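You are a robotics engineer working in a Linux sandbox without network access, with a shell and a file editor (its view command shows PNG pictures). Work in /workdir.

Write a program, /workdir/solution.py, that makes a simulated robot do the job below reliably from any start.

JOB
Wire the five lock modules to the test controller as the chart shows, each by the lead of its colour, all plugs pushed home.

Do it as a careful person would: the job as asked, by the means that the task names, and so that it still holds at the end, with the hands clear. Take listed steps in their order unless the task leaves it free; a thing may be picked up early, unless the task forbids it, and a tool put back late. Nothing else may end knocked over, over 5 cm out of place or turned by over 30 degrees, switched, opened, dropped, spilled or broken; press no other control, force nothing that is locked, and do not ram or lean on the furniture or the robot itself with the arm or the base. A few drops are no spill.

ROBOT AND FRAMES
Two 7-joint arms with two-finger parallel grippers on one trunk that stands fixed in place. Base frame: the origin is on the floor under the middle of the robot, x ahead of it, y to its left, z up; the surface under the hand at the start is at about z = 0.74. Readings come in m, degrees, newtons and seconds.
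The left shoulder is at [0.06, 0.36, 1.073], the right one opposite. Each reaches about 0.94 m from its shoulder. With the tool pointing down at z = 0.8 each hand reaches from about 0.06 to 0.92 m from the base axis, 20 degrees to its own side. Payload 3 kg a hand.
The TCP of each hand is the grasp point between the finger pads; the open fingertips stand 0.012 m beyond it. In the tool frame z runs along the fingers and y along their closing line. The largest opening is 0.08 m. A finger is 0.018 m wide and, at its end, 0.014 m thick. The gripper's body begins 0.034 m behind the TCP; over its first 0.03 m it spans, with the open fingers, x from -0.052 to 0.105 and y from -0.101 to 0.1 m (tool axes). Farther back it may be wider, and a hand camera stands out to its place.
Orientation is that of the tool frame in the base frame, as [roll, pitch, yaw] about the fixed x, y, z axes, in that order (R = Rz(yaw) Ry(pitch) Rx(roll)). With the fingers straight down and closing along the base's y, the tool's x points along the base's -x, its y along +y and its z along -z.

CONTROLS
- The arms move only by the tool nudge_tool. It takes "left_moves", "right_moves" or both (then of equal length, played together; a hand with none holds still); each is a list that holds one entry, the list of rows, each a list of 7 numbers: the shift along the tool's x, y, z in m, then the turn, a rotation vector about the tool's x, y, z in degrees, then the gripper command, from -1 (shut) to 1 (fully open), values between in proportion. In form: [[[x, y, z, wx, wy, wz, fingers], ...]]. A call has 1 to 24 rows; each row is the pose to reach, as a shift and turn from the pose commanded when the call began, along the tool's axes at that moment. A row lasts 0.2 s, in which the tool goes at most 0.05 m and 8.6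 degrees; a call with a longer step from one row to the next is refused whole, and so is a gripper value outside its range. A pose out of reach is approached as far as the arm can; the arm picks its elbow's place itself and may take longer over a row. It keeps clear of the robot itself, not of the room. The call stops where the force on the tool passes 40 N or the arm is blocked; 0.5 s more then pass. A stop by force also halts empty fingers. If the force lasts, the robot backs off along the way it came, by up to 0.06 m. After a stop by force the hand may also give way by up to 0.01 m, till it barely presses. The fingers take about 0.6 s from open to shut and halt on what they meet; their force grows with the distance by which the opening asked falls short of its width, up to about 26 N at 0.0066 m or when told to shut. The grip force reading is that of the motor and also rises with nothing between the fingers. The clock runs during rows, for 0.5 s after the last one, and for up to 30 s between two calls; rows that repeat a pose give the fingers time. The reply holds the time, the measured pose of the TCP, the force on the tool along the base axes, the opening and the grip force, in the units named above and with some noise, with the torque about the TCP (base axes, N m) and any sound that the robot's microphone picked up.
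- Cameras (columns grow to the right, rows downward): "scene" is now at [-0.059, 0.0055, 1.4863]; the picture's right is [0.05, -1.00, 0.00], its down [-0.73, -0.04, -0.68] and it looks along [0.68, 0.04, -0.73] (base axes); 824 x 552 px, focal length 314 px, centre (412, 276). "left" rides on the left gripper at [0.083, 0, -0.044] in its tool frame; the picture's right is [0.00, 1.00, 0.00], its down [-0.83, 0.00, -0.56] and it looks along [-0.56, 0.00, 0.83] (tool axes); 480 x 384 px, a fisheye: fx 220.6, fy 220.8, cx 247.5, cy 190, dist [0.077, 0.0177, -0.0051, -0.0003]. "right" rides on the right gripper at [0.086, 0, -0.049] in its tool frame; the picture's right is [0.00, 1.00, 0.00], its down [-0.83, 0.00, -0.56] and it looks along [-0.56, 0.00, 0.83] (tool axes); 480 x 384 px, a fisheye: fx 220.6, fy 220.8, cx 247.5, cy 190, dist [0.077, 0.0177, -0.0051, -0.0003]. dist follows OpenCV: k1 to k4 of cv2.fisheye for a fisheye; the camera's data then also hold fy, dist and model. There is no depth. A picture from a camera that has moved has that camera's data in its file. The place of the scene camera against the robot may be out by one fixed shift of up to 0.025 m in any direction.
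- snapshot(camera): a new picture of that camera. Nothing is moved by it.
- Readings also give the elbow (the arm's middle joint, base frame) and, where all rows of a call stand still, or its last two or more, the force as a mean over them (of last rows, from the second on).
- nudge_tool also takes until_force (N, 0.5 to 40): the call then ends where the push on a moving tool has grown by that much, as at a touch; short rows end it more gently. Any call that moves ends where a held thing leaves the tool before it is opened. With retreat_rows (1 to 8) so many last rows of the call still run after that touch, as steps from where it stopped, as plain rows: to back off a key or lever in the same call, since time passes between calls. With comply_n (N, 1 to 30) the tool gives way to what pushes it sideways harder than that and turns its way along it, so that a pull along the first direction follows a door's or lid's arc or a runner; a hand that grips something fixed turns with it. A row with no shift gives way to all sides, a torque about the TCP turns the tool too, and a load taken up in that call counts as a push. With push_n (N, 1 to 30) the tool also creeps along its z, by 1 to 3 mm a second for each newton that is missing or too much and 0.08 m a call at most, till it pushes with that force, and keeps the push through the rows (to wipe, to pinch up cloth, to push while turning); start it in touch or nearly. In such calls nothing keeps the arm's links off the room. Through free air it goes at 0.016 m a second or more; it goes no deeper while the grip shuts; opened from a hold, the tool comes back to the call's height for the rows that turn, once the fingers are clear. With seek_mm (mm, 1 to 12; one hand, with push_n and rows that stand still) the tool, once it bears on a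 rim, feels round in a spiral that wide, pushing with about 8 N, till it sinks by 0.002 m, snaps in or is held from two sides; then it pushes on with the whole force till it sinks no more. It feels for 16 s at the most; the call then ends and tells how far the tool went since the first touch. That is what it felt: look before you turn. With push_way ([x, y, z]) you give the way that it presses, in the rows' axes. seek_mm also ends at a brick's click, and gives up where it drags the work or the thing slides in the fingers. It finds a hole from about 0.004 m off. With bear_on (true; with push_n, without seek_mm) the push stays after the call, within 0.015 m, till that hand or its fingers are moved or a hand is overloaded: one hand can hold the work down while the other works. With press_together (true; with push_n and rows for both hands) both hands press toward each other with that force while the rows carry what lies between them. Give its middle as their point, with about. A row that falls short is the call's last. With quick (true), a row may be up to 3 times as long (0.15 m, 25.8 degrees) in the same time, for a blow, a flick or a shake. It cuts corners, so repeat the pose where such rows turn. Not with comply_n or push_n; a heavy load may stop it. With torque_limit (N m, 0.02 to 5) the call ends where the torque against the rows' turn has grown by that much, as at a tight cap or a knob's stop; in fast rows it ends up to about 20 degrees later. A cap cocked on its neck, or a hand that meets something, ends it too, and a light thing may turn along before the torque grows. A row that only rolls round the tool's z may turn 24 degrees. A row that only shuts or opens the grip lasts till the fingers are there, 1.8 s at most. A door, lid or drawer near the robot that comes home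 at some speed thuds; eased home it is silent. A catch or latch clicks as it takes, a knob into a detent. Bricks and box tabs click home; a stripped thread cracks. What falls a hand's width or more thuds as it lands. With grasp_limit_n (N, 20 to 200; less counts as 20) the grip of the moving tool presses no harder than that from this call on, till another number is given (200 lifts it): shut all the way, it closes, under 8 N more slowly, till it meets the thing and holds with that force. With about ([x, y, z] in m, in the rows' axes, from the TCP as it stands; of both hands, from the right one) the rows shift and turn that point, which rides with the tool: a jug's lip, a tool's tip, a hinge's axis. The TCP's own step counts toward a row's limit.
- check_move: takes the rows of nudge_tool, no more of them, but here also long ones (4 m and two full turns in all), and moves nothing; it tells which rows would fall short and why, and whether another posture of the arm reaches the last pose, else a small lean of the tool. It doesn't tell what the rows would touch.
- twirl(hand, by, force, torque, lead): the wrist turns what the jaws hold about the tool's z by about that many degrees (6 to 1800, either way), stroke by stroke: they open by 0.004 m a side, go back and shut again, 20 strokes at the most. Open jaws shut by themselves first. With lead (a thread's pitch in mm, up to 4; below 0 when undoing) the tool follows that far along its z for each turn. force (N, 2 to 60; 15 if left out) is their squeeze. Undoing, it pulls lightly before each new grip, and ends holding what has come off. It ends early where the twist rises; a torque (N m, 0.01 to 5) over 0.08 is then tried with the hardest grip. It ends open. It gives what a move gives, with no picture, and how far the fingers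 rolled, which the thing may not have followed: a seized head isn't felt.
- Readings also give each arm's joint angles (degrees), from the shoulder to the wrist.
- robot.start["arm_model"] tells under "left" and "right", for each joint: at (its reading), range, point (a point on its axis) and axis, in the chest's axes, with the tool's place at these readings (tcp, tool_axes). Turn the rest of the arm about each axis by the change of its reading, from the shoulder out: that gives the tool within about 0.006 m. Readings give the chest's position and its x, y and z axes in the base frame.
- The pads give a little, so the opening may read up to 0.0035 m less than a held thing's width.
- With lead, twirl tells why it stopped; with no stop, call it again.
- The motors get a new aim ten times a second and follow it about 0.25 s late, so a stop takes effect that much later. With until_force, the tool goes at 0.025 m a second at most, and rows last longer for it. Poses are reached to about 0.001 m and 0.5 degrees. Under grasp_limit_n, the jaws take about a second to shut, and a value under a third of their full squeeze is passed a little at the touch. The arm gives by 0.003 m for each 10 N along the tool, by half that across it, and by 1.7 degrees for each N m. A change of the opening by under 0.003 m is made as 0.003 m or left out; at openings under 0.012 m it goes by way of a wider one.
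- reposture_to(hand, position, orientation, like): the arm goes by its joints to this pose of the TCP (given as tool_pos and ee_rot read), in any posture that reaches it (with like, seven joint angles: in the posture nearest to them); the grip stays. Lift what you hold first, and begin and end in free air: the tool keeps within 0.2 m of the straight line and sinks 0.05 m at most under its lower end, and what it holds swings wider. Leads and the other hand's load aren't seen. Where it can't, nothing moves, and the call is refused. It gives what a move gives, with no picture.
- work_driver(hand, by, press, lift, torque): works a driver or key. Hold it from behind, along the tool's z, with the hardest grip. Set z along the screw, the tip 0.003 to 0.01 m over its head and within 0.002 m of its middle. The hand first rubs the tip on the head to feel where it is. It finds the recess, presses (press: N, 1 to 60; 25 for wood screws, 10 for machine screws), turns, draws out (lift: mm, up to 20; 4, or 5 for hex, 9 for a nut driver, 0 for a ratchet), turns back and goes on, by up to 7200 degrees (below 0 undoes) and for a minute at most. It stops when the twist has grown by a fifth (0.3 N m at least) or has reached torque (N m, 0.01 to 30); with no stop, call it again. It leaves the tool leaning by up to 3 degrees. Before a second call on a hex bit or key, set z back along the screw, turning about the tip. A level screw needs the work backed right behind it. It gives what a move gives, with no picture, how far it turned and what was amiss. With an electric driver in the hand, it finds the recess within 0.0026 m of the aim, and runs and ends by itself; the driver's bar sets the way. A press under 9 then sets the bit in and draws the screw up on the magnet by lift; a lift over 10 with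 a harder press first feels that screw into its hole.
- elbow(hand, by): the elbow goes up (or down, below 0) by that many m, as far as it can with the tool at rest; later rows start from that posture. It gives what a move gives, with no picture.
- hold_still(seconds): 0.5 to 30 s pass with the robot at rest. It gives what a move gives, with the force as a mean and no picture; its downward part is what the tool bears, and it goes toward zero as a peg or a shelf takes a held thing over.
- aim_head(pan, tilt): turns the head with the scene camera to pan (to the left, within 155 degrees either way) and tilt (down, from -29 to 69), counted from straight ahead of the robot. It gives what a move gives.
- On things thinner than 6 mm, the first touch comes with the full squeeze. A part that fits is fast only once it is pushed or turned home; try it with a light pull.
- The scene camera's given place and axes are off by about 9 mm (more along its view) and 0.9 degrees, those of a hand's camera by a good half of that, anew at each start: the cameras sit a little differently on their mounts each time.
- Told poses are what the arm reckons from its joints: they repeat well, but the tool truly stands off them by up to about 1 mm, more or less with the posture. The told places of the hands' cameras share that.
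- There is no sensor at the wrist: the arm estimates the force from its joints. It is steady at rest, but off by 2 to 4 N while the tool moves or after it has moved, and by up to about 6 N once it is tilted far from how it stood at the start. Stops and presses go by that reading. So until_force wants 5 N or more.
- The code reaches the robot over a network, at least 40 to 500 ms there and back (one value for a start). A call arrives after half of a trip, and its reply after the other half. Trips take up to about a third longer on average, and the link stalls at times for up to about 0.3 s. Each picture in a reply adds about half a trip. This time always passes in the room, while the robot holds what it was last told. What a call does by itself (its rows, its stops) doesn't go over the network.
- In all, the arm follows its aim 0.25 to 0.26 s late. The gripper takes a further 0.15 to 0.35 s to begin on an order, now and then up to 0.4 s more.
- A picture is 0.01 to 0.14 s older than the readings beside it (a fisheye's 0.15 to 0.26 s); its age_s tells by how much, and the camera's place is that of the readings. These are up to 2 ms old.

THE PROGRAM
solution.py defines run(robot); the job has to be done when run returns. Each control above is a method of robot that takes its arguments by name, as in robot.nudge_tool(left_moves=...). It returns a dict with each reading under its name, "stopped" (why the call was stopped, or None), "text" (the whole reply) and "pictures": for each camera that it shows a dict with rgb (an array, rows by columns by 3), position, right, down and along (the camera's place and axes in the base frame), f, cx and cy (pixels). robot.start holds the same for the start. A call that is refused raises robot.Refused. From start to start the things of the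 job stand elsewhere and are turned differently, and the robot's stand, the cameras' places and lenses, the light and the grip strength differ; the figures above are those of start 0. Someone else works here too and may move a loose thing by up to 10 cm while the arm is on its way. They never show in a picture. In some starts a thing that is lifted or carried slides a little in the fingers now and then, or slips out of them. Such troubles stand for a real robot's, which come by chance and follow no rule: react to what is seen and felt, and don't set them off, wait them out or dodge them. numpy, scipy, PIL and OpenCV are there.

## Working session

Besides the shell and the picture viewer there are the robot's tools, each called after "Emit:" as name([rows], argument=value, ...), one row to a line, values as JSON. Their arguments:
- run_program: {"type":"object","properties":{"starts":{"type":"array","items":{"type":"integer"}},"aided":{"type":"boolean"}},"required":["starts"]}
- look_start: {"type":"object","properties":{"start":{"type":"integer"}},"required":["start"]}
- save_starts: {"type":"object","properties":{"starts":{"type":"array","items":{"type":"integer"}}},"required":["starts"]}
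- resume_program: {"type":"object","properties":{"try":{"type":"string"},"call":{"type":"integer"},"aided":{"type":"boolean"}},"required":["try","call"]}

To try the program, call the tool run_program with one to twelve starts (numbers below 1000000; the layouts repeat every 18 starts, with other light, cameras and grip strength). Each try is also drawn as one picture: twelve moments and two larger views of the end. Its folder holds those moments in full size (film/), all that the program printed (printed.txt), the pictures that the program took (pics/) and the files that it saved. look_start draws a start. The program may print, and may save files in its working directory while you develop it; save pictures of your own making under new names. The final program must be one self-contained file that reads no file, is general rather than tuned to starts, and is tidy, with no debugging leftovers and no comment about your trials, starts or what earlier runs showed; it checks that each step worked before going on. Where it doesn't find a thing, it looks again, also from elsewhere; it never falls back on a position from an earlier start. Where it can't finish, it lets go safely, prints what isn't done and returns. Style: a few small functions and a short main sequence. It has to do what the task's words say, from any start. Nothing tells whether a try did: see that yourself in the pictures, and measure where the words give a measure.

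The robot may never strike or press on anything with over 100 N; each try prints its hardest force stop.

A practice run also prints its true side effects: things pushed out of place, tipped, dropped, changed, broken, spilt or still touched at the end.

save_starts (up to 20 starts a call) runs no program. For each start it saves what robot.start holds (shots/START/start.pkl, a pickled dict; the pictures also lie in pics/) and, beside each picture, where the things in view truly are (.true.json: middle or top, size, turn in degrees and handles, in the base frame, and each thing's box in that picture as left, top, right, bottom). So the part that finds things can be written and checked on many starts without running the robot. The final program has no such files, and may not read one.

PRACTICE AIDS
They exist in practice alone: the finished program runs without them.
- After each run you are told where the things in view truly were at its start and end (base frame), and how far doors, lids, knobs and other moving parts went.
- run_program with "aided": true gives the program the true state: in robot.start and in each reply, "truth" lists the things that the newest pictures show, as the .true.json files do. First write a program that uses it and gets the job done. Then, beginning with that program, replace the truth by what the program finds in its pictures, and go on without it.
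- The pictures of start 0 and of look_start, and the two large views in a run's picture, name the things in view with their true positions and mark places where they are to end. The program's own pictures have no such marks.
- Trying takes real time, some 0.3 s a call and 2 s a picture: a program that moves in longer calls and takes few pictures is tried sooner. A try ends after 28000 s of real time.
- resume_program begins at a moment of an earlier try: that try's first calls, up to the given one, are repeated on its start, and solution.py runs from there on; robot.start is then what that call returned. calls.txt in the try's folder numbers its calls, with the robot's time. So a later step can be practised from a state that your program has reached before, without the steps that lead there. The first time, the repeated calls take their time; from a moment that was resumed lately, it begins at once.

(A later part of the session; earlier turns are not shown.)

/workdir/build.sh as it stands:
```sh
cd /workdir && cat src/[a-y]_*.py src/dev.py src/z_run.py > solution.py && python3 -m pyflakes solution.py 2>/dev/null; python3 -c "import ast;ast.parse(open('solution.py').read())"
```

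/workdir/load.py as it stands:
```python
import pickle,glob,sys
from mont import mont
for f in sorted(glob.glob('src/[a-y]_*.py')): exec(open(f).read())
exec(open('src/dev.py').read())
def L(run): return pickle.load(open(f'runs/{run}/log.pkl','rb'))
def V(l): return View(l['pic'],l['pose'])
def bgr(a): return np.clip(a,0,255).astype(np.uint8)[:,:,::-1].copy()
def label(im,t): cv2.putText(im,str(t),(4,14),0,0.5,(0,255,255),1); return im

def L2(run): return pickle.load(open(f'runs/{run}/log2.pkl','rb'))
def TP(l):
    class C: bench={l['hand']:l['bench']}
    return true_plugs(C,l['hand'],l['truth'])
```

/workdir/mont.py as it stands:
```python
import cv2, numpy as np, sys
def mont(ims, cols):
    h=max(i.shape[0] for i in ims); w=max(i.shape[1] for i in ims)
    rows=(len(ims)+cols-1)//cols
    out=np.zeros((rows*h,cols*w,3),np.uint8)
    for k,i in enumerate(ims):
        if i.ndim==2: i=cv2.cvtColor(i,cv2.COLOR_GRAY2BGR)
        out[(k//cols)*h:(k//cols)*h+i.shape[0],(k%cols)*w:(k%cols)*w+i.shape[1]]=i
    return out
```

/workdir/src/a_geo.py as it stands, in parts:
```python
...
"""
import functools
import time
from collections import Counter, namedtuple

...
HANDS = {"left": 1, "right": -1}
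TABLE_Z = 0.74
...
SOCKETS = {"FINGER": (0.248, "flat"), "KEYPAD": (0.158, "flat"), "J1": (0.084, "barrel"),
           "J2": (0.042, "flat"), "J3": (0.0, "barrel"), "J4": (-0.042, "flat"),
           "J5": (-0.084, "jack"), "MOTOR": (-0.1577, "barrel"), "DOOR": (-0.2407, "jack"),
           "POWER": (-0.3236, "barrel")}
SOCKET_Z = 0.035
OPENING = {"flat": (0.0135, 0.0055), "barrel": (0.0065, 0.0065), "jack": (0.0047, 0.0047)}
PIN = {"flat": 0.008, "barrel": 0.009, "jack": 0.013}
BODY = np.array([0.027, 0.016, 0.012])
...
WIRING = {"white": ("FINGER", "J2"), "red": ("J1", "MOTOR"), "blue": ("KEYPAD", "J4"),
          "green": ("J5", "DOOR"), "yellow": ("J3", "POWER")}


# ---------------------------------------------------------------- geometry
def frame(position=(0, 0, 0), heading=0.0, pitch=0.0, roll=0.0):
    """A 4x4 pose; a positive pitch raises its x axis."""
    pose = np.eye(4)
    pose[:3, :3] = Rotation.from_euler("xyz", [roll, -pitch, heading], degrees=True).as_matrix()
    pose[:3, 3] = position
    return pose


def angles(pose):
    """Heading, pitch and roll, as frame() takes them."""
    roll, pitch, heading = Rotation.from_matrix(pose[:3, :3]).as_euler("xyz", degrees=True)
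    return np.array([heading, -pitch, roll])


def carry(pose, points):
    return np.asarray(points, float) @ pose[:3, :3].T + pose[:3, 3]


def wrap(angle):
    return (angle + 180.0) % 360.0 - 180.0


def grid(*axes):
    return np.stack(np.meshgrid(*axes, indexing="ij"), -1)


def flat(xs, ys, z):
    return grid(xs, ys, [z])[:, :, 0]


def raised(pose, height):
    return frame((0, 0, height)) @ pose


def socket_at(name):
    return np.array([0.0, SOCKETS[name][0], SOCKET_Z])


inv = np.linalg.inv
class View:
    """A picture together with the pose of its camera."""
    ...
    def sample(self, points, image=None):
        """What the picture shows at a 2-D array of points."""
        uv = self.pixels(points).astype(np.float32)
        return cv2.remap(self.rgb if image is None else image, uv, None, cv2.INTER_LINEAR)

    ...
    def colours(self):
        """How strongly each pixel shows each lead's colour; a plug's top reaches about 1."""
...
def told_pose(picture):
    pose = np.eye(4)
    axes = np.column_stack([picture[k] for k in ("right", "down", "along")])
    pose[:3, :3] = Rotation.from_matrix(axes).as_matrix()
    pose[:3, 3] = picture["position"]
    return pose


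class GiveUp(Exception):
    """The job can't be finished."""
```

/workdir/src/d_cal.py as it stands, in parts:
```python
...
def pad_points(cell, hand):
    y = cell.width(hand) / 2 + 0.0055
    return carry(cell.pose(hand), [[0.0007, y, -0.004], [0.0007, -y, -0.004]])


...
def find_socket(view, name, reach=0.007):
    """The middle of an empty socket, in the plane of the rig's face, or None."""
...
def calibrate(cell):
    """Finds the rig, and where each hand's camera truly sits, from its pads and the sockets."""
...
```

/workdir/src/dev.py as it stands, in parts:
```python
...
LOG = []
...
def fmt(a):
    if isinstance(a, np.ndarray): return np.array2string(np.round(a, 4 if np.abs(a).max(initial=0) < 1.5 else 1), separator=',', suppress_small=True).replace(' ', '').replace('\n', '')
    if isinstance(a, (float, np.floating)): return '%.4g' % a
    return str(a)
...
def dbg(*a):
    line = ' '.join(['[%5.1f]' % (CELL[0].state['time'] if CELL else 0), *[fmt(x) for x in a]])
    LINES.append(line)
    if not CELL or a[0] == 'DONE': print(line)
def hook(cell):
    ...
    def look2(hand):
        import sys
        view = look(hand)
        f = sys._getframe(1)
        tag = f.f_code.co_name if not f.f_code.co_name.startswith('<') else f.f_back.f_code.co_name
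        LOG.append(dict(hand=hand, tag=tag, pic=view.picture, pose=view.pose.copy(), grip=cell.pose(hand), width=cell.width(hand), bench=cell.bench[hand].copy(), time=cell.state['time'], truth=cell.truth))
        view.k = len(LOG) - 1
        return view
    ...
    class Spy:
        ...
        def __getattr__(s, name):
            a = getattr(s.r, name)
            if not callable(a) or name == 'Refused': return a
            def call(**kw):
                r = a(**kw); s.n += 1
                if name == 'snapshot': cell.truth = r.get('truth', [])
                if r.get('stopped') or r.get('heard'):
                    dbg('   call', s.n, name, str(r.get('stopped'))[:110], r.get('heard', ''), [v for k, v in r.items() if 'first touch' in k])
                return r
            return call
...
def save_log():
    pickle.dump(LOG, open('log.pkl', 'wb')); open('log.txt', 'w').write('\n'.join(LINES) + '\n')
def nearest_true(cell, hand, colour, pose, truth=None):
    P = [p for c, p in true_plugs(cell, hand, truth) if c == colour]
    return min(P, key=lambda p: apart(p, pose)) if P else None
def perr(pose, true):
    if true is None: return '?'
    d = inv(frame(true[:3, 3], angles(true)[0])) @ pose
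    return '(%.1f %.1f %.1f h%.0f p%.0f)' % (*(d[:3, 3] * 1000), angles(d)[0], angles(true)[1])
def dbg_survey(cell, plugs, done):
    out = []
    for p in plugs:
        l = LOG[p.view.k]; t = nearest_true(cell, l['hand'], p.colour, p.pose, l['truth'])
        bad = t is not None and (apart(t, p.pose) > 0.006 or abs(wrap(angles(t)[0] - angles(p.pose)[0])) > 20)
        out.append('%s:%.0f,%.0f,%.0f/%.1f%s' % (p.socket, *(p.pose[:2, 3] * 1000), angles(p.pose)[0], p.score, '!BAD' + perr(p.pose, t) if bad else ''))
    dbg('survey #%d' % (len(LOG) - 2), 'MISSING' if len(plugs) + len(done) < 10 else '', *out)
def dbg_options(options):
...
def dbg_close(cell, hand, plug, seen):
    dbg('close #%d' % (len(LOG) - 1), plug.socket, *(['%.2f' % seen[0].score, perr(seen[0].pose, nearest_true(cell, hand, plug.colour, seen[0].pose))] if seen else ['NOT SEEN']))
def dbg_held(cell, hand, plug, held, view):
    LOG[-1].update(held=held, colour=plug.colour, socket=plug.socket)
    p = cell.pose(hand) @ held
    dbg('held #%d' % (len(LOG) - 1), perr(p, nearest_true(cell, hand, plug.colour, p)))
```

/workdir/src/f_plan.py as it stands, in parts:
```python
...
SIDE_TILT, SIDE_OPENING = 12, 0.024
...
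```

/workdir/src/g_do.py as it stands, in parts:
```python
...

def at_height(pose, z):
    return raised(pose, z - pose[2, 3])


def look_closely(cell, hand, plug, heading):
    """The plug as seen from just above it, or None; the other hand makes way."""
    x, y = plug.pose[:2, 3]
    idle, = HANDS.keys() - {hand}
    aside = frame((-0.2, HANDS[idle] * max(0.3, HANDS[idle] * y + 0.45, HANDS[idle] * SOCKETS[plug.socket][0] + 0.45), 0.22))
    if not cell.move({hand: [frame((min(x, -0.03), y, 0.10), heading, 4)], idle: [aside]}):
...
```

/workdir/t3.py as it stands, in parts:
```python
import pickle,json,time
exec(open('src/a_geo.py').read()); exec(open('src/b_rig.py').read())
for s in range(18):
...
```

View /workdir/v/a.png

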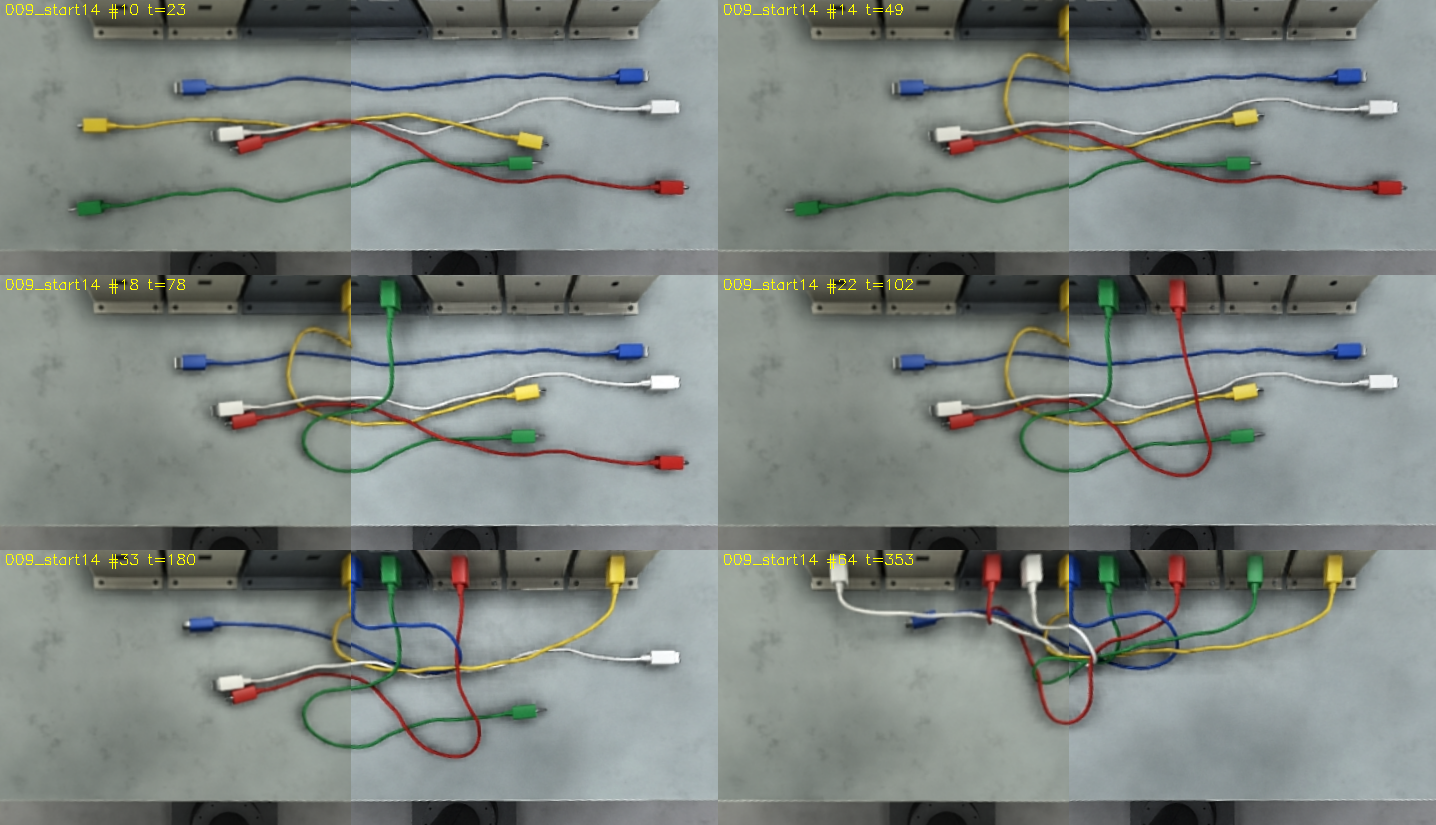

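```bash
cd /workdir; cp -r src src_009; rm src/e_zfit.py; python3 - <<'E'
import re
def sub(f,a,b):
    s=open(f).read(); assert a in s,(f,a); open(f,'w').write(s.replace(a,b))
sub('src/a_geo.py','SOCKET_Z = 0.035','SOCKET_Z = 0.036')
sub('src/a_geo.py','''          "green": ("J5", "DOOR"), "yellow": ("J3", "POWER")}
''','''          "green": ("J5", "DOOR"), "yellow": ("J3", "POWER")}
COLOUR = {name: colour for colour, names in WIRING.items() for name in names}
''')
sub('src/d_cal.py','[[0.0007, y, -0.004], [0.0007, -y, -0.004]]','[[0.0007, y, -0.003], [0.0007, -y, -0.003]]')
E
cat > src/c_cell.py <<'E'

# ---------------------------------------------------------------- the robot

TURN_OVER = np.diag([-1.0, 1.0, -1.0, 1.0])


class Cell:
    """The robot in the bench frame. A hand's pose has its origin at the TCP, x pointing away
    from the camera, y along the closing line and z from the fingers up to the wrist."""

    def __init__(self, robot):
        self.robot, self.state = robot, robot.start
        self.bench = {hand: frame((0, 0, TABLE_Z)) for hand in HANDS}
        self.lens_fix = {hand: np.eye(4) for hand in HANDS}
        self.fingers = {hand: 0.08 for hand in HANDS}
        self.sounds = ""

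    def call(self, control, **arguments):
        reply = getattr(self.robot, control)(**arguments)
        self.sounds += str(reply.get("heard", ""))
        self.state = {**self.state, **reply}
        return not reply.get("stopped")

    def heard(self, sound):
        """Whether that sound came up since it was last asked about."""
        before, self.sounds = self.sounds, self.sounds.replace(sound, "")
        return sound in before

    def pose(self, hand):
        tool = np.eye(4)
        tool[:3, :3] = Rotation.from_euler("xyz", self.state[hand + "_ee_rot"], degrees=True).as_matrix()
        tool[:3, 3] = self.state[hand + "_tool_pos"]
        return inv(self.bench[hand]) @ tool @ TURN_OVER

    def is_at(self, hand, pose):
        miss = inv(pose) @ self.pose(hand)
        return np.linalg.norm(miss[:3, 3]) < 0.005 and np.linalg.norm(angles(miss)) < 4

    def width(self, hand):
        return self.state[hand + "_grip_width"]

    def rows(self, steps):
        """The arguments of a call; steps holds each moving hand's poses relative to its present one."""
        def row(hand, step):
            step = TURN_OVER @ step @ TURN_OVER
            turn = Rotation.from_matrix(step[:3, :3]).as_rotvec(degrees=True)
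            return [*step[:3, 3].tolist(), *turn.tolist(), self.fingers[hand] / 0.04 - 1]

        return {hand + "_moves": [[row(hand, step) for step in poses]] for hand, poses in steps.items()}

    def can_follow(self, hand, path):
        here = self.pose(hand)
        rows = rows_along([here, *path], 0.3, 40)
        reply = self.robot.check_move(**self.rows({hand: [inv(here) @ pose for pose in rows]}))
        dbg_can(reply)
        return "would fall short" not in reply["text"]

    def move(self, paths, step=0.045, **options):
        """Takes each hand through its list of poses; whether they all arrived."""
        begin = {hand: self.pose(hand) for hand in paths}
        rows = {hand: rows_along([begin[hand], *path], step, 8) for hand, path in paths.items()}
        count = max(len(r) for r in rows.values())
        rows = {hand: [r[k * len(r) // count] for k in range(count)] for hand, r in rows.items()}
        for k in range(0, count, 24):
            steps = {hand: [inv(begin[hand]) @ pose for pose in r[k:k + 24]] for hand, r in rows.items()}
            begin = {hand: r[k:k + 24][-1] for hand, r in rows.items()}
            if not (self.call("nudge_tool", **self.rows(steps), **options) and all(map(self.is_at, begin, begin.values()))):
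                dbg_short(self, begin)
                return False
        return True

    def push(self, hand, force, seconds, **options):
        """Presses toward the rig."""
        way = (self.pose(hand) @ TURN_OVER)[0, :3].tolist()
        self.call("nudge_tool", **self.rows({hand: [np.eye(4)] * round(seconds / 0.2)}), push_n=force, push_way=way, **options)

    def grip(self, hand, opening):
        self.fingers[hand] = opening
        self.call("nudge_tool", **self.rows({hand: [np.eye(4)]}))
        return self.width(hand)

    def unwind(self, hand):
        """Brings the arm back to the posture that it began in, high over its side of the table."""
        rest = frame((-0.2, 0.36 * HANDS[hand], 0.3), 0, -15)
        self.move({hand: [at_height(self.pose(hand), 0.3)]})
        tool = self.bench[hand] @ rest @ TURN_OVER
        dbg("unwind", hand)
        try:
            self.call("reposture_to", hand=hand, position=tool[:3, 3].tolist(), like=self.robot.start[hand + "_joint angles"],
                      orientation=Rotation.from_matrix(tool[:3, :3]).as_euler("xyz", degrees=True).tolist())
        except self.robot.Refused:
            dbg("unwind refused", hand)
            self.move({hand: [rest]})

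    def travel(self, poses):
        """Takes the empty hands to poses in free air, if need be from a fresh posture."""
        for hand in poses:
            if abs(self.state[hand + "_joint angles"][4]) > 110:
                self.unwind(hand)
        if self.move({hand: [pose] for hand, pose in poses.items()}):
            return True
        for hand in HANDS:
            self.unwind(hand)
        return self.move({hand: [pose] for hand, pose in poses.items()})

    def look(self, hand):
        """A picture from a hand's camera, once the picture has caught up with the arm."""
        time.sleep(0.25)
        self.call("snapshot", camera=hand)
        picture = self.state["pictures"][hand]
        return View(picture, self.camera(hand, picture))

    def camera(self, hand, picture):
        return inv(self.bench[hand]) @ told_pose(picture) @ self.lens_fix[hand]


def rows_along(poses, step, turn_step):
    """Poses in straight lines through the given ones; the heading never passes through 180."""
    rows = []
    for a, b in zip(poses, poses[1:]):
        shift, turn = b[:3, 3] - a[:3, 3], angles(b) - angles(a)
        count = int(max(np.linalg.norm(shift) / step, np.linalg.norm(turn) / turn_step)) + 1
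        rows += [frame(a[:3, 3] + shift * k, *(angles(a) + turn * k)) for k in np.arange(1, count + 1) / count]
    return rows
E
cat > src/e_see.py <<'E'


# ---------------------------------------------------------------- seeing the plugs

Plug = namedtuple("Plug", "colour pose view score socket", defaults=[None])


@functools.cache
def top_kernel(res, heading, width):
    """A filter that answers to a plug's top face: strong inside, and weaker just outside."""
    span = np.arange(-round(0.021 / res), round(0.021 / res) + 1) * res
    local = np.abs(carry(frame(heading=-heading), flat(span, span, 0))[..., :2]) - (BODY[0] / 2, width / 2)

    def within(x, y):
        return np.clip(((x, y) - local) / res + 0.5, 0, 1).prod(2)

    body, w = within(0, 0), 0.003
    parts = [(0.5, body), (0.5, body - within(-w, 0)), (0.5, body - within(0, -w)),
             (-0.5, within(w, 0) - body), (-0.5, within(0, w) - body)]
    return sum(weight * part / part.sum() for weight, part in parts).astype(np.float32)


def cable_behind(view, colour, pose):
    """How plainly a cable of that colour leaves the plug's rear."""
    strip = carry(pose, flat(-np.arange(0.016, 0.046, 0.001), np.arange(-0.015, 0.0151, 0.001), -0.001))
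    seen = view.sample(strip, view.colours[colour])
    return (seen[:, 5:-5] - np.maximum(seen[:, :-10], seen[:, 10:])).max(1).mean()


def distinct(plugs):
    """The plainest plugs first, without repeated sightings."""
    plugs = sorted(plugs, key=lambda plug: -plug.score)
    return [a for k, a in enumerate(plugs) if all(apart(a.pose, b.pose) > 0.016 for b in plugs[:k])]


def find_plugs(view, colour, xs, ys, res):
    """The plugs of a colour that lie on the table, flat or on their side, within those bounds."""
    found = []
    for width, height in (BODY[1:], BODY[:0:-1]):
        points = flat(np.arange(*xs, res), np.arange(*ys, res), height - 0.0005)
        on_table = (points[..., 0] < -0.006) | (points[..., 1] > 0.295) | (points[..., 1] < -0.371)
        seen = view.sample(points, view.colours[colour]) * on_table
        scores = np.array([cv2.filter2D(seen, -1, top_kernel(res, heading, width), borderType=cv2.BORDER_CONSTANT)
                           for heading in range(0, 180, 10)])
        best = scores.max(0)
        while best.max() > (0.7 if colour == "white" else 0.55):
            i, j = np.unravel_index(best.argmax(), best.shape)
            k = scores[:, i, j].argmax()
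            before, peak, after = scores[[k - 1, k, (k + 1) % 18], i, j]
            heading = 10 * k + 5 * (before - after) / (before - 2 * peak + after - 1e-9)
            pose = max((frame((*points[i, j, :2], height / 2), heading + turn) for turn in (0, 180)),
                       key=lambda pose: cable_behind(view, colour, pose))
            found.append(Plug(colour, pose, view, peak))
            best[np.linalg.norm(points - points[i, j], axis=2) < 0.02] = 0
    return distinct(found)


def shows_plug_in(view, name):
    """How plainly a plug of the right colour sticks in that socket."""
    top = socket_at(name) + flat(np.arange(-0.022, -0.005, 0.002), np.arange(-0.005, 0.0051, 0.002), BODY[2] / 2)
    return view.sample(top, view.colours[COLOUR[name]]).mean()


def survey(cell, attempt):
    """The sockets that have a plug in them, and the loose plugs, each with its socket."""
    x, y, z = ((-0.10, 0.20, 0.21), (-0.13, 0.30, 0.18), (-0.10, 0.16, 0.17))[attempt % 3]
    cell.fingers = dict.fromkeys(HANDS, SIDE_OPENING)
    cell.travel({hand: frame((x, side * y - 0.02, z), 0, -15) for hand, side in HANDS.items()})
    views, plugs = [cell.look(hand) for hand in HANDS], []
    filled = {name for name in SOCKETS if max(shows_plug_in(view, name) for view in views) > 0.5}
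    for colour, sockets in WIRING.items():
        sockets = [name for name in sockets if name not in filled]
        seen = distinct(plug for view, ys in zip(views, ((-0.06, 0.55), (-0.57, 0.02))) if sockets
                        for plug in find_plugs(view, colour, (-0.31, 0.04), ys, 0.0015))
        seen = sorted(seen[:len(sockets)], key=lambda plug: -plug.pose[1, 3])
        if len(seen) == 1 and seen[0].pose[1, 3] < -0.04:
            sockets = sockets[-1:]
        plugs += [plug._replace(socket=name) for plug, name in zip(seen, sockets)]
    dbg_survey(cell, plugs, filled, views)
    return filled, plugs


def clutter(plug, points):
    """Whether another lead shows at each of these points."""
    others = [m > 0.35 for colour, m in plug.view.colours.items() if colour != plug.colour]
    return plug.view.sample(points, np.any(others, 0).astype(np.float32))
E
python3 - <<'E'
def sub(f,a,b):
    s=open(f).read(); assert a in s,(f,a); open(f,'w').write(s.replace(a,b))
sub('/workdir/src/a_geo.py','''def socket_at(name):''','''def at_height(pose, z):
    return raised(pose, z - pose[2, 3])


def apart(a, b):
    return np.linalg.norm(a[:2, 3] - b[:2, 3])


def socket_at(name):''')
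E
cat > t12.py <<'E'
exec(open('load.py').read())
for run in sys.argv[1:]:
    g=L(run); IN=[];OUT=[]; rows=[]
    for k,l in enumerate(g):
        if l['tag']=='survey' and l['hand']=='left':
            vs=[V(g[k]),V(g[k+1])]; T=TP(g[k])+TP(g[k+1])
            for n in SOCKETS:
                s=max(shows_plug_in(v,n) for v in vs)
                t=any(np.linalg.norm(p[:3,3]-socket_at(n)+(0.0135,0,0))<0.01 for c,p in T)
                (IN if t else OUT).append((round(float(s),2),n,k))
        if l['tag']=='look_closely':
            v=V(l); x,y=l['grip'][:2,3]
            c,p=min(TP(l),key=lambda cp:apart(cp[1],l['grip']))
            f=find_plugs(v,c,(p[0,3]-.045,p[0,3]+.045),(p[1,3]-.045,p[1,3]+.045),0.0005)
            rows.append('%d:%s t%.0f f%.0f %.2f %s'%(k,c[0],p[2,3]*1000,f[0].pose[2,3]*1000,f[0].score,perr(f[0].pose,p)[1:].split(' h')[0]) if f else f'{k}:none')
    print(run,sorted(IN)[:3],sorted(OUT)[-3:]); print(' | '.join(rows))
E
python3 t12.py 009_start4 009_start16 009_start0
```

```text
009_start4 [(0.49, 'J2', 75), (0.5, 'J2', 54), (0.5, 'J2', 63)] [(0.06, 'POWER', 48), (0.06, 'POWER', 81), (0.06, 'POWER', 87)]
12:r t5 f6 1.11 0.6 2.5 0.8 | 18:r t5 f6 1.07 0.9 2.1 0.8 | 22:r t6 f6 0.99 -1.0 0.6 -0.0 | 27:w t6 f6 1.38 -0.5 1.0 -0.0 | 31:g t5 f6 1.05 -0.6 3.0 0.8 | 35:g t8 f8 0.91 4.6 -0.5 -0.0 | 38:g t8 f8 0.90 5.2 -1.3 -0.0 | 41:g t8 f8 0.85 5.3 -0.6 -0.0 | 44:g t8 f8 0.88 6.0 -0.7 -0.0 | 47:g t8 f8 0.85 5.0 -0.2 -0.0 | 50:g t8 f8 0.86 4.6 -0.5 -0.0 | 53:g t8 f8 0.87 4.3 -0.0 -0.0 | 56:g t8 f8 0.86 5.4 0.0 -0.0 | 59:g t8 f8 0.87 5.4 0.1 -0.0 | 62:g t8 f8 0.85 4.9 -0.9 -0.0 | 65:g t8 f8 0.86 4.6 -0.5 -0.0 | 68:g t8 f8 0.87 4.6 -0.6 -0.0 | 71:g t8 f8 0.96 3.3 1.3 -0.0 | 74:g t8 f8 0.96 3.0 1.8 -0.0 | 77:g t7 f8 1.10 4.9 -2.7 0.8 | 80:y t5 f6 1.11 1.9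 3.6 0.8 | 83:y t6 f6 1.15 1.6 2.4 -0.2
009_start16 [(0.76, 'J5', 71), (0.79, 'J5', 25), (0.79, 'J5', 31)] [(0.06, 'POWER', 56), (0.06, 'POWER', 65), (0.06, 'POWER', 71)]
12:b t5 f6 1.23 0.4 -1.0 0.6 | 16:g t5 f6 1.05 -1.0 -1.0 0.6 | 20:b t6 f6 0.85 -0.2 -1.0 0.5 | 23:b t6 f6 1.13 -0.5 0.0 0.5 | 27:g t8 f8 0.96 4.7 -0.5 0.5 | 30:y t5 f6 1.06 0.4 2.0 0.6 | 33:y t5 f6 1.21 0.4 -1.0 0.6 | 37:y t8 f8 1.04 0.6 1.5 0.5 | 40:y t8 f8 1.23 0.1 -0.5 0.5 | 43:y t8 f8 1.17 0.1 -0.5 0.5 | 46:y t8 f8 1.15 -0.3 -1.1 0.5 | 49:y t8 f8 1.13 0.2 -1.0 0.5 | 52:y t8 f8 1.14 -0.2 -1.1 0.5 | 55:y t8 f8 1.18 -0.2 -1.1 0.5 | 58:y t8 f8 1.14 0.1 -0.5 0.5 | 61:y t8 f8 1.15 0.0 -0.0 0.5 | 64:y t8 f8 1.18 0.3 -1.0 0.5 | 67:y t8 f8 1.17 0.1 -0.5 0.5 | 70:y t8 f8 1.14 0.1 -0.5 0.5 | 73:y t8 f8 1.16 0.8 -0.8 0.5 | 76:w t5 f6 1.59 0.5 0.5 0.6 | 79:y t8 f8 1.18 -1.2 -1.4 0.5
009_start0 [(0.72, 'DOOR', 18), (0.72, 'DOOR', 22), (0.72, 'DOOR', 32)] [(0.08, 'POWER', 46), (0.08, 'POWER', 51), (0.09, 'POWER', 54)]
12:w t7 f6 1.52 -0.0 0.0 -0.8 | 16:g t7 f6 1.03 -0.5 -0.0 -0.8 | 20:r t6 f6 1.20 -0.5 2.0 0.4 | 24:g t7 f6 1.07 -1.5 -0.2 -0.8 | 28:y t6 f6 1.33 -0.1 2.0 0.4 | 34:w t6 f6 1.37 0.4 -0.9 0.4 | 38:b t6 f6 1.19 0.4 2.2 0.4 | 41:b t7 f6 1.27 0.9 1.3 -0.6 | 45:b t7 f8 1.10 1.2 -3.4 1.2 | 48:b t8 f6 1.10 1.5 -1.7 -1.8 | 53:y t7 f6 1.21 1.5 -1.5 -0.8 | 56:y t7 f6 1.33 1.0 0.1 -0.8 | 60:r t7 f6 1.11 -0.5 -0.5 -0.8
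```

```bash
cd /workdir; python3 - <<'E'
def sub(f,a,b):
    s=open(f).read(); assert a in s,(f,a); open(f,'w').write(s.replace(a,b))
sub('src/e_see.py','return view.sample(top, view.colours[COLOUR[name]]).mean()','return np.median(view.sample(top, view.colours[COLOUR[name]]))')
sub('src/e_see.py','for view in views) > 0.5}','for view in views) > 0.25}')
E
cat > src/f_plan.py <<'E'


# ---------------------------------------------------------------- planning

# A side grip holds a plug as it goes into a socket. Its fingers may come down off the plug, at
# entry, and slide to it, brushing other cables aside. An end grip only serves to lay it elsewhere.
Grip = namedtuple("Grip", "cost hand pose entry opening turn kind plugs_in")
SIDE_TILT, SIDE_OPENING, END_OPENING = 12, 0.024, 0.036
TIPPING = 58


class Progress:
    """What is known of the job so far."""

    def __init__(self):
        self.filled, self.home, self.on_edge = set(), set(), set()
        self.loose, self.rows, self.tried = [], {}, Counter()

    def others(self, plug):
        return [other for other in self.loose if other.socket != plug.socket]


def grip_pose(plug_pose, turn, tilt, gap, shift=0.0):
    """The hand over a lying plug, with that gap between its fingertips and the table."""
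    x, y, _ = carry(plug_pose, (shift, 0, 0))
    tips = frame((x, y, gap + 0.009 * np.sin(np.radians(tilt))), angles(plug_pose)[0] + turn, tilt)
    return tips @ frame((0, 0, 0.012))


def wrist(cell, hand, pose):
    """Where the wrist stands from the shoulder, seen from above."""
    return carry(cell.bench[hand] @ pose, (0, 0, 0.207))[:2] - (0.06, 0.36 * HANDS[hand])


def reaches(cell, hand, pose):
    x, y = wrist(cell, hand, pose)
    twist = HANDS[hand] * (angles(pose)[0] - np.degrees(np.arctan2(y, x)))
    return np.hypot(x, y) < 0.775 and -170 < twist < 140 and abs(angles(pose)[0]) < 165


def cramp(cell, hand, pose):
    return 4 * max(0.40 - np.linalg.norm(wrist(cell, hand, pose)), 0)


@functools.cache
def hand_outline(opening):
    fingers = [(x, side * (opening / 2 + y), z) for x in (-0.009, 0.009) for side in (-1, 1)
               for y, z in ((0, -0.012), (0.014, -0.012), (0.014, 0.004), (0.022, 0.012), (0.035, 0.022))]
    parts = [flat([-0.021, 0.021], np.linspace(-0.102, 0.102, 21), 0.034), flat([0.055], [-0.018, 0.018], 0.043),
             flat([-0.115, -0.072], [-0.02, 0.02], 0.04), grid([-0.04, 0.055], [-0.045, 0.045], [0.12, 0.2, 0.3]), np.array(fingers)]
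    return np.vstack([part.reshape(-1, 3) for part in parts])


def is_clear(pose, opening, filled, margin=0.004):
    """Whether the hand would be clear of the rig and of the plugs that are in it."""
    x, y, z = carry(pose, hand_outline(opening)).T
    x, at_rig = x + margin, (y > -0.366 - margin) & (y < 0.29 + margin)
    height = np.select([x > 0.08, at_rig & (x > 0.044), at_rig & (x > 0.025), at_rig & (x > 0)], [1, 0.18, 0.095, 0.072])
    for name in filled:
        height = np.maximum(height, 0.044 * ((x > -0.037) & (np.abs(y - SOCKETS[name][0]) < 0.008 + margin)))
    return bool((z > height).all())


def at_socket(name):
    """The hand as it holds a plug that is home."""
    return raised(grip_pose(frame(socket_at(name) - (BODY[0] / 2, 0, 0)), 0, SIDE_TILT, 0.003, -0.003), SOCKET_Z - BODY[2] / 2)


def on_plugs(points, plugs):
    """Whether any of the points lies over one of the plugs."""
    return any((np.abs(carry(inv(plug.pose), points)[..., :2]) < BODY[:2] / 2 + 0.001).all(-1).any() for plug in plugs)


def under_hand(pose, opening):
    """Points on the table between the fingers and under them."""
    level = frame((*carry(pose, (0, 0, -0.012))[:2], 0.008), angles(pose)[0])
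    along, out = np.arange(-0.010, 0.0101, 0.002), opening / 2 + np.arange(0, 0.0141, 0.002)
    between = np.arange(-opening / 2 + 0.003, opening / 2 - 0.002, 0.002)
    return carry(level, flat(along, between, 0)), carry(level, flat(along, np.r_[-out, out], 0))


def grip_ways(plug, job):
    """(turn, entry, tilts, opening, gap, shift) of each way in which a hand may take the plug."""
    if plug.socket in job.on_edge:
        return [(turn, 0, (22,), END_OPENING + 0.01, 0.006, 0.004) for turn in (90, -90)]
    return ([(0, entry, (SIDE_TILT,), SIDE_OPENING, 0.003, -0.003) for entry in (0, 0.012, -0.012, 0.024, -0.024, 0.036)]
            + [(180, 0, (0, 12), SIDE_OPENING, 0.003, 0)]
            + [(turn, 0, (0, 12, 22), END_OPENING, 0.006 + plug.pose[2, 3] * 2 - BODY[2], 0) for turn in (90, -90)])


def grips(cell, plug, job, hands=tuple(HANDS)):
    """The ways to take a plug, the cheapest first."""
    others, found = job.others(plug), []
    for (turn, entry, tilts, opening, gap, shift), hand in itertools.product(grip_ways(plug, job), hands):
        _, under = under_hand(grip_pose(plug.pose, turn, 0, gap, shift), opening)
        gap = max(gap, 0.005 * (clutter(plug, under).mean() > 0.02))
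        for tilt in tilts:
            pose, start = (grip_pose(plug.pose, turn, tilt, gap, shift + s) for s in (0, entry))
            if all(is_clear(p, opening, job.filled) and reaches(cell, hand, p) for p in (pose, start)):
                between, landing = under_hand(start, opening)
                plugs_in = turn == 0 and reaches(cell, hand, at_socket(plug.socket))
                kind = plug.socket, turn, entry
                cost = (12 * min(clutter(plug, between).mean(), 0.12) + 1.5 * clutter(plug, landing).mean() + 8 * abs(entry)
                        + 3 * on_plugs(landing, others) + 0.8 * on_plugs(under, others) + (not plugs_in)
                        + 0.5 * job.tried[kind] + 0.3 * job.tried[kind, hand] + cramp(cell, hand, pose)
                        + 0.2 * (HANDS[hand] * (plug.pose[1, 3] + SOCKETS[plug.socket][0] + 0.04) < 0))
                found.append(Grip(cost, hand, pose, start, opening, turn, kind, plugs_in))
                break
    return sorted(found, key=lambda grip: grip.cost)


def other_end(name):
    return next(end for end in WIRING[COLOUR[name]] if end != name)


def overstretch(plug, pose, job):
    """By how much the lead would fall short with this plug at that pose."""
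    for other in job.loose:
        if other.socket == other_end(plug.socket):
            return max(apart(pose, other.pose) - 0.53, 0)
    return max(apart(pose, frame(socket_at(other_end(plug.socket)) - (0.06, 0, 0))) - 0.41, 0)


def would_cover(plug, pose, job):
    """Whether that plug's cable, once it is plugged in, is likely to pass over the pose."""
    x, y, lane = *pose[:2, 3], SOCKETS[plug.socket][0]
    return x > min(job.rows[plug.colour], -0.11) - 0.04 and min(lane - 0.045, 0) < y < max(lane + 0.045, 0)


def harm(plug, job):
    """What plugging this one in now does to the loose ones: its cable may come to lie on them, their
    leads may have to wrap round it, and a flat plug at its other end may be twisted onto its edge."""
    lane, kind = SOCKETS[plug.socket]
    cost = 0.0
    for other in job.others(plug):
        goal = SOCKETS[other.socket][0]
        if other.colour == plug.colour:
            cost += 0.6 * (kind == "flat" and abs(goal) > abs(lane))
        elif job.rows[other.colour] > min(job.rows[plug.colour], -0.09) and (lane - goal) * (other.pose[1, 3] - lane) > 0:
            cost += 8 * abs(lane - goal)
        cost += 1.2 * would_cover(plug, other.pose, job)
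    return cost + 15 * overstretch(plug, frame(socket_at(plug.socket) - (0.1, 0, 0)), job)


def choose(cell, job):
    """The plug to take next and its grip. One that would be shut in against the rig goes first."""
    options = [(harm(plug, job) + grip.cost - 0.9 * (not grip.plugs_in) + 0.5 * abs(SOCKETS[plug.socket][0] + 0.04), plug, grip)
               for plug in job.loose for grip in grips(cell, plug, job)[:1]]
    options.sort(key=lambda option: option[0])
    dbg_options(options)
    shut_in = [(cost, plug, grip) for cost, plug, grip in options[1:] if options[0][2].plugs_in
               and plug.pose[0, 3] > -0.11 and would_cover(options[0][1], plug.pose, job) and not job.tried[grip.kind]]
    return (shut_in + options)[0][1:] if options else (None, None)


def free_spots(cell, hand, plug, held, job):
    """Poses of the hand that lay the plug where a side grip can take it to its socket, the best first."""
    others, spots = job.others(plug), []
    takers = [taker for taker in HANDS if reaches(cell, taker, at_socket(plug.socket))]
    heading = np.clip(angles(plug.pose)[0], -90, 90)
    for x, y, turned in grid(np.arange(-0.24, -0.12, 0.012), plug.pose[1, 3] + np.arange(-0.3, 0.3, 0.015),
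                             [heading, heading / 2, 0] if plug.socket in job.on_edge else [heading]).reshape(-1, 3):
        spot = frame((x, y, plug.pose[2, 3]), turned)
        pose, next_grip = spot @ inv(held), grip_pose(spot, 0, SIDE_TILT, 0.003)
        if abs(y) < 0.46 and reaches(cell, hand, pose) and is_clear(pose, END_OPENING, job.filled) \
                and is_clear(next_grip, SIDE_OPENING, job.filled, 0.025):
            bed, room = (carry(spot, flat(np.arange(-a, a, 0.002), np.arange(-b, b, 0.002), -0.002))
                         for a, b in ((0.022, 0.012), (0.035, 0.034)))
            cost = (8 * clutter(plug, bed).mean() + 3 * clutter(plug, room).mean() + 3 * on_plugs(room, others)
                    + 3 * apart(spot, plug.pose) + 30 * overstretch(plug, spot, job) + cramp(cell, hand, pose)
                    + 0.2 * sum(would_cover(other, spot, job) for other in others)
                    + 5 * (not any(reaches(cell, taker, frame((0, 0.03 * HANDS[hand], 0)) @ next_grip) for taker in takers)))
            spots.append((cost, pose))
    return [pose for _, pose in sorted(spots, key=lambda spot: spot[0])]
E
cat > src/g_do.py <<'E'


# ---------------------------------------------------------------- handling

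CARRY_Z = 0.07


def approach(cell, hand, pose, socket):
    """Takes a hand to a pose over the table, while the other makes way for it and its socket."""
    idle, = HANDS.keys() - {hand}
    side = HANDS[idle]
    aside = side * max(0.3, side * pose[1, 3] + 0.45, side * SOCKETS[socket][0] + 0.45)
    return cell.travel({hand: pose, idle: frame((-0.2, aside, 0.22), 0, -10)})


def look_closely(cell, hand, plug, heading):
    """The plug as seen from just above it, or None."""
    x, y = plug.pose[:2, 3]
    if not approach(cell, hand, frame((min(x, -0.03), y, 0.10), heading, 4), plug.socket):
        return None
    seen = find_plugs(cell.look(hand), plug.colour, (x - 0.045, x + 0.045), (y - 0.045, y + 0.045), 0.0005)
    seen = [new for new in seen if apart(new.pose, plug.pose) < 0.025]
    dbg_close(cell, hand, plug, seen)
    return seen[0]._replace(socket=plug.socket) if seen else None


def holds(cell, hand):
    return cell.fingers[hand] == 0 and cell.width(hand) > 0.008


def take(cell, plug, grip, job):
    """Grips and lifts the plug; gives its pose in the hand, or None."""
    hand = grip.hand
    cell.fingers[hand] = grip.opening
    if not cell.move({hand: [raised(grip.entry, 0.05), raised(grip.entry, 0.016)]}, step=0.03):
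        return None
    cell.move({hand: [grip.entry, grip.pose]}, step=0.003, until_force=10)
    dbg("down", (cell.pose(hand)[:3, 3] - grip.pose[:3, 3]) * 1000)
    if not cell.is_at(hand, grip.pose):
        return None
    width, here = cell.grip(hand, 0.0), cell.pose(hand)
    dbg("width", width)
    if abs(grip.turn) == 90:
        if not BODY[0] - 0.003 < width < grip.opening - 0.007:
            return None
        height = plug.pose[2, 3]
    elif abs(width - BODY[1] + 0.001) < 0.0017:
        height = BODY[2] / 2
    elif abs(width - BODY[2] + 0.001) < 0.0015:
        height = BODY[1] / 2
        if SOCKETS[plug.socket][1] == "flat":
            job.on_edge.add(plug.socket)
            return None
    else:
        return None
    level = frame((*here[:2, 3], height), angles(here)[0])
    centre = carry(level, (carry(inv(level), plug.pose[:3, 3])[0], 0, 0))
    tipping = TIPPING * grip.turn / 90 * (plug.socket in job.on_edge)
    held = inv(here) @ frame(centre, angles(here)[0] - grip.turn, 0, tipping)
    return held if cell.move({hand: [at_height(here, 0.045)]}, step=0.015) and holds(cell, hand) else None


def lay(cell, hand, poses):
    """Sets the held plug down at the first of these poses that the hand gets to."""
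    for pose in poses:
        path = [at_height(cell.pose(hand), CARRY_Z), at_height(pose, CARRY_Z), raised(pose, 0.015)]
        if holds(cell, hand) and cell.can_follow(hand, [*path, pose]) and cell.move({hand: path}, step=0.03):
            cell.move({hand: [raised(pose, 0.002)]}, step=0.003, until_force=8)
            return


def let_go(cell, hand):
    """Opens the fingers a little and draws the hand up and away from the rig."""
    if cell.fingers[hand] == 0:
        cell.grip(hand, max(cell.width(hand) + 0.009, SIDE_OPENING))
    here = cell.pose(hand)
    clear = frame((min(here[0, 3] - 0.005, -0.06), here[1, 3], max(here[2, 3], 0.11)), *angles(here))
    cell.move({hand: [frame((-0.004, 0, 0.025)) @ here, clear]})


def snaps(cell, hand, feel):
    """Pushes the held plug, gently at first or feeling for the socket; whether it snapped home."""
    cell.heard("snap")
    if feel:
        cell.push(hand, 30, 0.4, seek_mm=4)
    else:
        cell.push(hand, 10, 1.4)
        dbg_pushed(cell, hand, "light")
    if "snap" not in cell.sounds or not feel:
        cell.push(hand, 30, 1.6)
    dbg_pushed(cell, hand, "feel" if feel else "plain")
    return cell.heard("snap")


def plug_in(cell, hand, name, held):
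    """Carries the held plug to its socket and pushes it home; whether it snapped in."""
    def before(gap, drop=0.0):
        return frame(socket - (BODY[0] / 2 + gap, 0, drop)) @ inv(held)

    socket = socket_at(name)
    path = [at_height(cell.pose(hand), CARRY_Z), at_height(before(0.05), CARRY_Z), before(0.032, 0.003)]
    if not (cell.can_follow(hand, [*path, before(0)]) and cell.move({hand: path}, step=0.03) and holds(cell, hand)):
        return False
    view = cell.look(hand)
    seen = find_socket(view, name, 0.004)
    socket = socket if seen is None else seen
    dbg_held(cell, hand, name, held, view, seen)
    for feel in (False, True):
        if not (cell.move({hand: [before(PIN[SOCKETS[name][1]] + 0.004)]}, step=0.006) and holds(cell, hand)):
            break
        if snaps(cell, hand, feel):
            return True
    cell.move({hand: [before(0.032)]}, step=0.006)
    return False


def move_plug(cell, plug, grip, job):
    """Takes a plug to its socket or, failing that, to a better place on the table."""
    hand = grip.hand
    seen = look_closely(cell, hand, plug, angles(grip.pose)[0])
    options = grips(cell, seen, job, [hand]) if seen else []
    grip = options[0] if options else grip
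    job.tried.update([grip.kind, (grip.kind, hand)])
    dbg("grip", plug.socket, hand, grip.kind[1:], "t%.0f" % angles(grip.pose)[1], grip.cost, grip.plugs_in)
    held = take(cell, seen, grip, job) if options else None
    if held is not None and grip.plugs_in and plug_in(cell, hand, plug.socket, held):
        job.home.add(plug.socket)
    elif held is not None and holds(cell, hand):
        spots = free_spots(cell, hand, plug._replace(pose=seen.pose), held, job)
        lay(cell, hand, [*spots[:60:10], grip.pose])
        dbg("lay", (cell.pose(hand) @ held)[:3, 3], angles(cell.pose(hand) @ held))
    if abs(grip.turn) == 90:
        job.on_edge.discard(plug.socket)
    let_go(cell, hand)


def press_home(cell, name, job):
    """Takes hold of a plug that sticks in its socket and pushes it home."""
    pose = at_socket(name)
    hand = min(HANDS, key=lambda hand: np.linalg.norm(wrist(cell, hand, pose)))
    if approach(cell, hand, frame((-0.04, 0, 0.05)) @ pose, name) and cell.move({hand: [raised(pose, 0.025)]}):
        if cell.move({hand: [pose]}, step=0.003, until_force=10) and cell.grip(hand, 0.0) > 0.008:
            cell.push(hand, 30, 2.0)
            dbg_pushed(cell, hand, "again " + name)
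            if cell.pose(hand)[0, 3] > pose[0, 3] - 0.002:
                job.home.add(name)
    let_go(cell, hand)


def wire(cell, job):
    """Looks, moves one plug, and looks again, till all are home."""
    looks = 0
    for _ in range(MAX_STEPS):
        job.filled, job.loose = survey(cell, looks)
        job.home &= set() if cell.heard("pop") else job.filled
        for colour in {plug.colour for plug in job.loose}:
            job.rows.setdefault(colour, np.mean([plug.pose[0, 3] for plug in job.loose if plug.colour == colour]))
        plug, grip = choose(cell, job)
        if len(job.home) == len(SOCKETS):
            return
        if job.filled - job.home:
            press_home(cell, min(job.filled - job.home), job)
        elif plug:
            move_plug(cell, plug, grip, job)
        else:
            looks += 1
            if looks > 5:
                raise GiveUp("no further plug can be taken")
    raise GiveUp("too many attempts")
E
cat > src/z_run.py <<'E'


MAX_STEPS = 26


def run(robot):
    cell, job = Cell(robot), Progress()
    hook(cell)
    try:
        calibrate(cell)
        wire(cell, job)
    except GiveUp as reason:
        print("Stopped:", reason)
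    finally:
        dbg("DONE", len(job.home), sorted(SOCKETS.keys() - job.home))
        save_log()
E
python3 - <<'E'
def sub(f,a,b):
    s=open(f).read(); assert a in s,(f,a); open(f,'w').write(s.replace(a,b))
sub('/workdir/src/a_geo.py','import functools\n','import functools\nimport itertools\n')
f='/workdir/src/dev.py'
sub(f,"time=cell.state['time'], truth","time=cell.state['time'], joints=cell.state[hand + '_joint angles'], truth")
sub(f,"def dbg_survey(cell, plugs, done):","def dbg_survey(cell, plugs, done, views):")
sub(f,"'MISSING' if len(plugs) + len(done) < 10 else '', *out)","'MISSING' if len(plugs) + len(done) < 10 else '', *out, 'in %d min %.2f' % (len(done), min([max(shows_plug_in(v, n) for v in views) for n in done], default=0)))")
sub(f,"bad = t is not None and (apart(t, p.pose) > 0.006 or abs(wrap(angles(t)[0] - angles(p.pose)[0])) > 20)","bad = t is not None and (apart(t, p.pose) > 0.008 or 20 < abs(wrap(angles(t)[0] - angles(p.pose)[0])) < 160)")
s=open(f).read(); s=s[:s.index('def dbg_held')]+'''HELD = {}
def dbg_held(cell, hand, name, held, view, seen):
    LOG[-1].update(held=held, colour=COLOUR[name], socket=name); HELD.update(held=held, name=name)
    p = cell.pose(hand) @ held
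    dbg('held #%d' % (len(LOG) - 1), perr(p, nearest_true(cell, hand, COLOUR[name], p)), 'sock', None if seen is None else np.round((seen - socket_at(name))[1:] * 1000, 1), 'j', np.round(cell.state[hand + '_joint angles'])[[0, 2, 4, 5]].astype(int))
def dbg_pushed(cell, hand, tag):
    p = cell.pose(hand) @ HELD['held']
    dbg('pushed', tag, '%.1f' % (-1000 * (BODY[0] / 2 + p[0, 3])), 'snap' if 'snap' in cell.sounds else '')
def dbg_can(reply):
    if 'would fall short' in reply['text']: dbg('CANNOT', reply['text'][:200].replace('\\n', ' '))
def dbg_short(cell, goal):
    if not cell.state.get('stopped'):
        dbg('SHORT', *[(h, fmt((cell.pose(h)[:3, 3] - p[:3, 3]) * 1000), fmt(angles(cell.pose(h)) - angles(p)), cell.state[h + '_joint angles']) for h, p in goal.items() if not cell.is_at(h, p)])
'''
s=s.replace("if r.get('stopped') or r.get('heard'):","if r.get('stopped') or r.get('heard', 'snap') != 'snap':")
s=s.replace("if not callable(a) or name == 'Refused'","if not callable(a) or name in ('Refused', 'start')")
open(f,'w').write(s)
E
sh build.sh; cat > t13.py <<'E'
exec(open('load.py').read())
def dbg_options(o): pass
for run in sys.argv[1:]:
    g=L(run); k=[i for i,l in enumerate(g) if l['tag']=='survey'][0]
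    class C:
        bench={l['hand']:l['bench'] for l in g[k:k+2]}; fingers={}
        def travel(p): pass
        def look(h): v=V(g[k+(h=='right')]); v.k=0; return v
    def dbg_survey(*a): pass
    job=Progress(); t0=time.time(); job.filled,job.loose=survey(C,0)
    for colour in WIRING: job.rows[colour]=np.mean([p.pose[0,3] for p in job.loose if p.colour==colour])
    print(run,time.time()-t0,{c:round(x*1000) for c,x in job.rows.items()},{p.socket:round(p.pose[1,3]*1000) for p in job.loose})
    out=[]
    while job.loose:
        t0=time.time(); p,gr=choose(C,job); t1=time.time()-t0
        if p is None: break
        out.append('%s(%s%s %.1f)'%(p.socket,gr.hand[0],'' if gr.plugs_in else ' R t%.0f'%angles(gr.pose)[1],harm(p,job)))
        if gr.plugs_in: job.filled.add(p.socket); job.loose=job.others(p)
        else:
            held=inv(gr.pose)@p.pose; t0=time.time(); s=free_spots(C,gr.hand,p,held,job)[0]@held; t2=time.time()-t0
            out[-1]+='->%d,%d'%(s[0,3]*1000,s[1,3]*1000); job.loose=job.others(p)+[p._replace(pose=s)]
        if len(out)>18: break
    print('  ',*out,t1,t2)
# un-roll geometry
pp=frame((-0.2,0.2,0.008),90)
for turn in (90,-90):
    here=grip_pose(pp,turn,22,0.006); held=inv(here)@frame(pp[:3,3],90,0,TIPPING*turn/90); print(angles(here),angles(pp@inv(held)),(pp@inv(held))[:3,3])
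E
python3 t13.py 009_start0 009_start14 009_start4 009_start9 009_start16 009_start5
```

```text
009_start0 2.460923433303833 {'white': -151, 'red': -243, 'blue': -81, 'green': -167, 'yellow': -101} {'FINGER': 152, 'J2': -369, 'J1': 210, 'MOTOR': -311, 'KEYPAD': 153, 'J4': -366, 'J5': 248, 'DOOR': -273, 'J3': 339, 'POWER': -183}
   J3(l 0.0) J2(r 0.6) J5(l 0.3) J1(l 0.0) J4(r R t-0 0.6)->-131,-336 J4(r 0.6) POWER(r R t-0 0.0)->-131,-213 POWER(r 0.0) DOOR(r 0.0) MOTOR(r 0.0) KEYPAD(l R t12 1.2)->-203,168 FINGER(l 0.0) KEYPAD(l 0.0) 0.03776383399963379 0.5966439247131348
009_start14 2.3854806423187256 {'white': -114, 'red': -169, 'blue': -69, 'green': -192, 'yellow': -130} {'FINGER': 125, 'J2': -390, 'J1': 102, 'MOTOR': -401, 'KEYPAD': 168, 'J4': -353, 'J5': 291, 'DOOR': -224, 'J3': 284, 'POWER': -234}Traceback (most recent call last):
  File "/workdir/t13.py", line 20, in <module>
    held=inv(gr.pose)@p.pose; t0=time.time(); s=free_spots(C,gr.hand,p,held,job)[0]@held; t2=time.time()-t0
                                                ~~~~~~~~~~~~~~~~~~~~~~~~~~~~~~~~^^^
IndexError: list index out of range
```

```bash
cd /workdir; sed -i 's|held=inv(gr.pose)@p.pose; t0=time.time(); s=free|held=inv(gr.pose)@p.pose; t0=time.time(); (free_spots(C,gr.hand,p,held,job) or print(out,angles(gr.pose),gr.pose[:3,3],angles(p.pose))); s=free|' t13.py; python3 t13.py 009_start14 2>&1 | head -4
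```

```text
009_start14 2.4514474868774414 {'white': -114, 'red': -169, 'blue': -69, 'green': -192, 'yellow': -130} {'FINGER': 125, 'J2': -390, 'J1': 102, 'MOTOR': -401, 'KEYPAD': 168, 'J4': -353, 'J5': 291, 'DOOR': -224, 'J3': 284, 'POWER': -234}
['J3(l 0.3)', 'J2(r R t12 0.6)->-131,-390', 'J2(r 0.6)', 'J5(r 0.3)', 'J4(r R t-0 0.6)->-131,-307', 'J4(r 0.6)', 'MOTOR(r 0.0)', 'J1(l R t-0 1.2)'] [-163.9630127   -0.           0.       ] [-0.1435  0.102   0.018 ] [106.0369873  -0.          0.       ]
Traceback (most recent call last):
  File "/workdir/t13.py", line 20, in <module>
```

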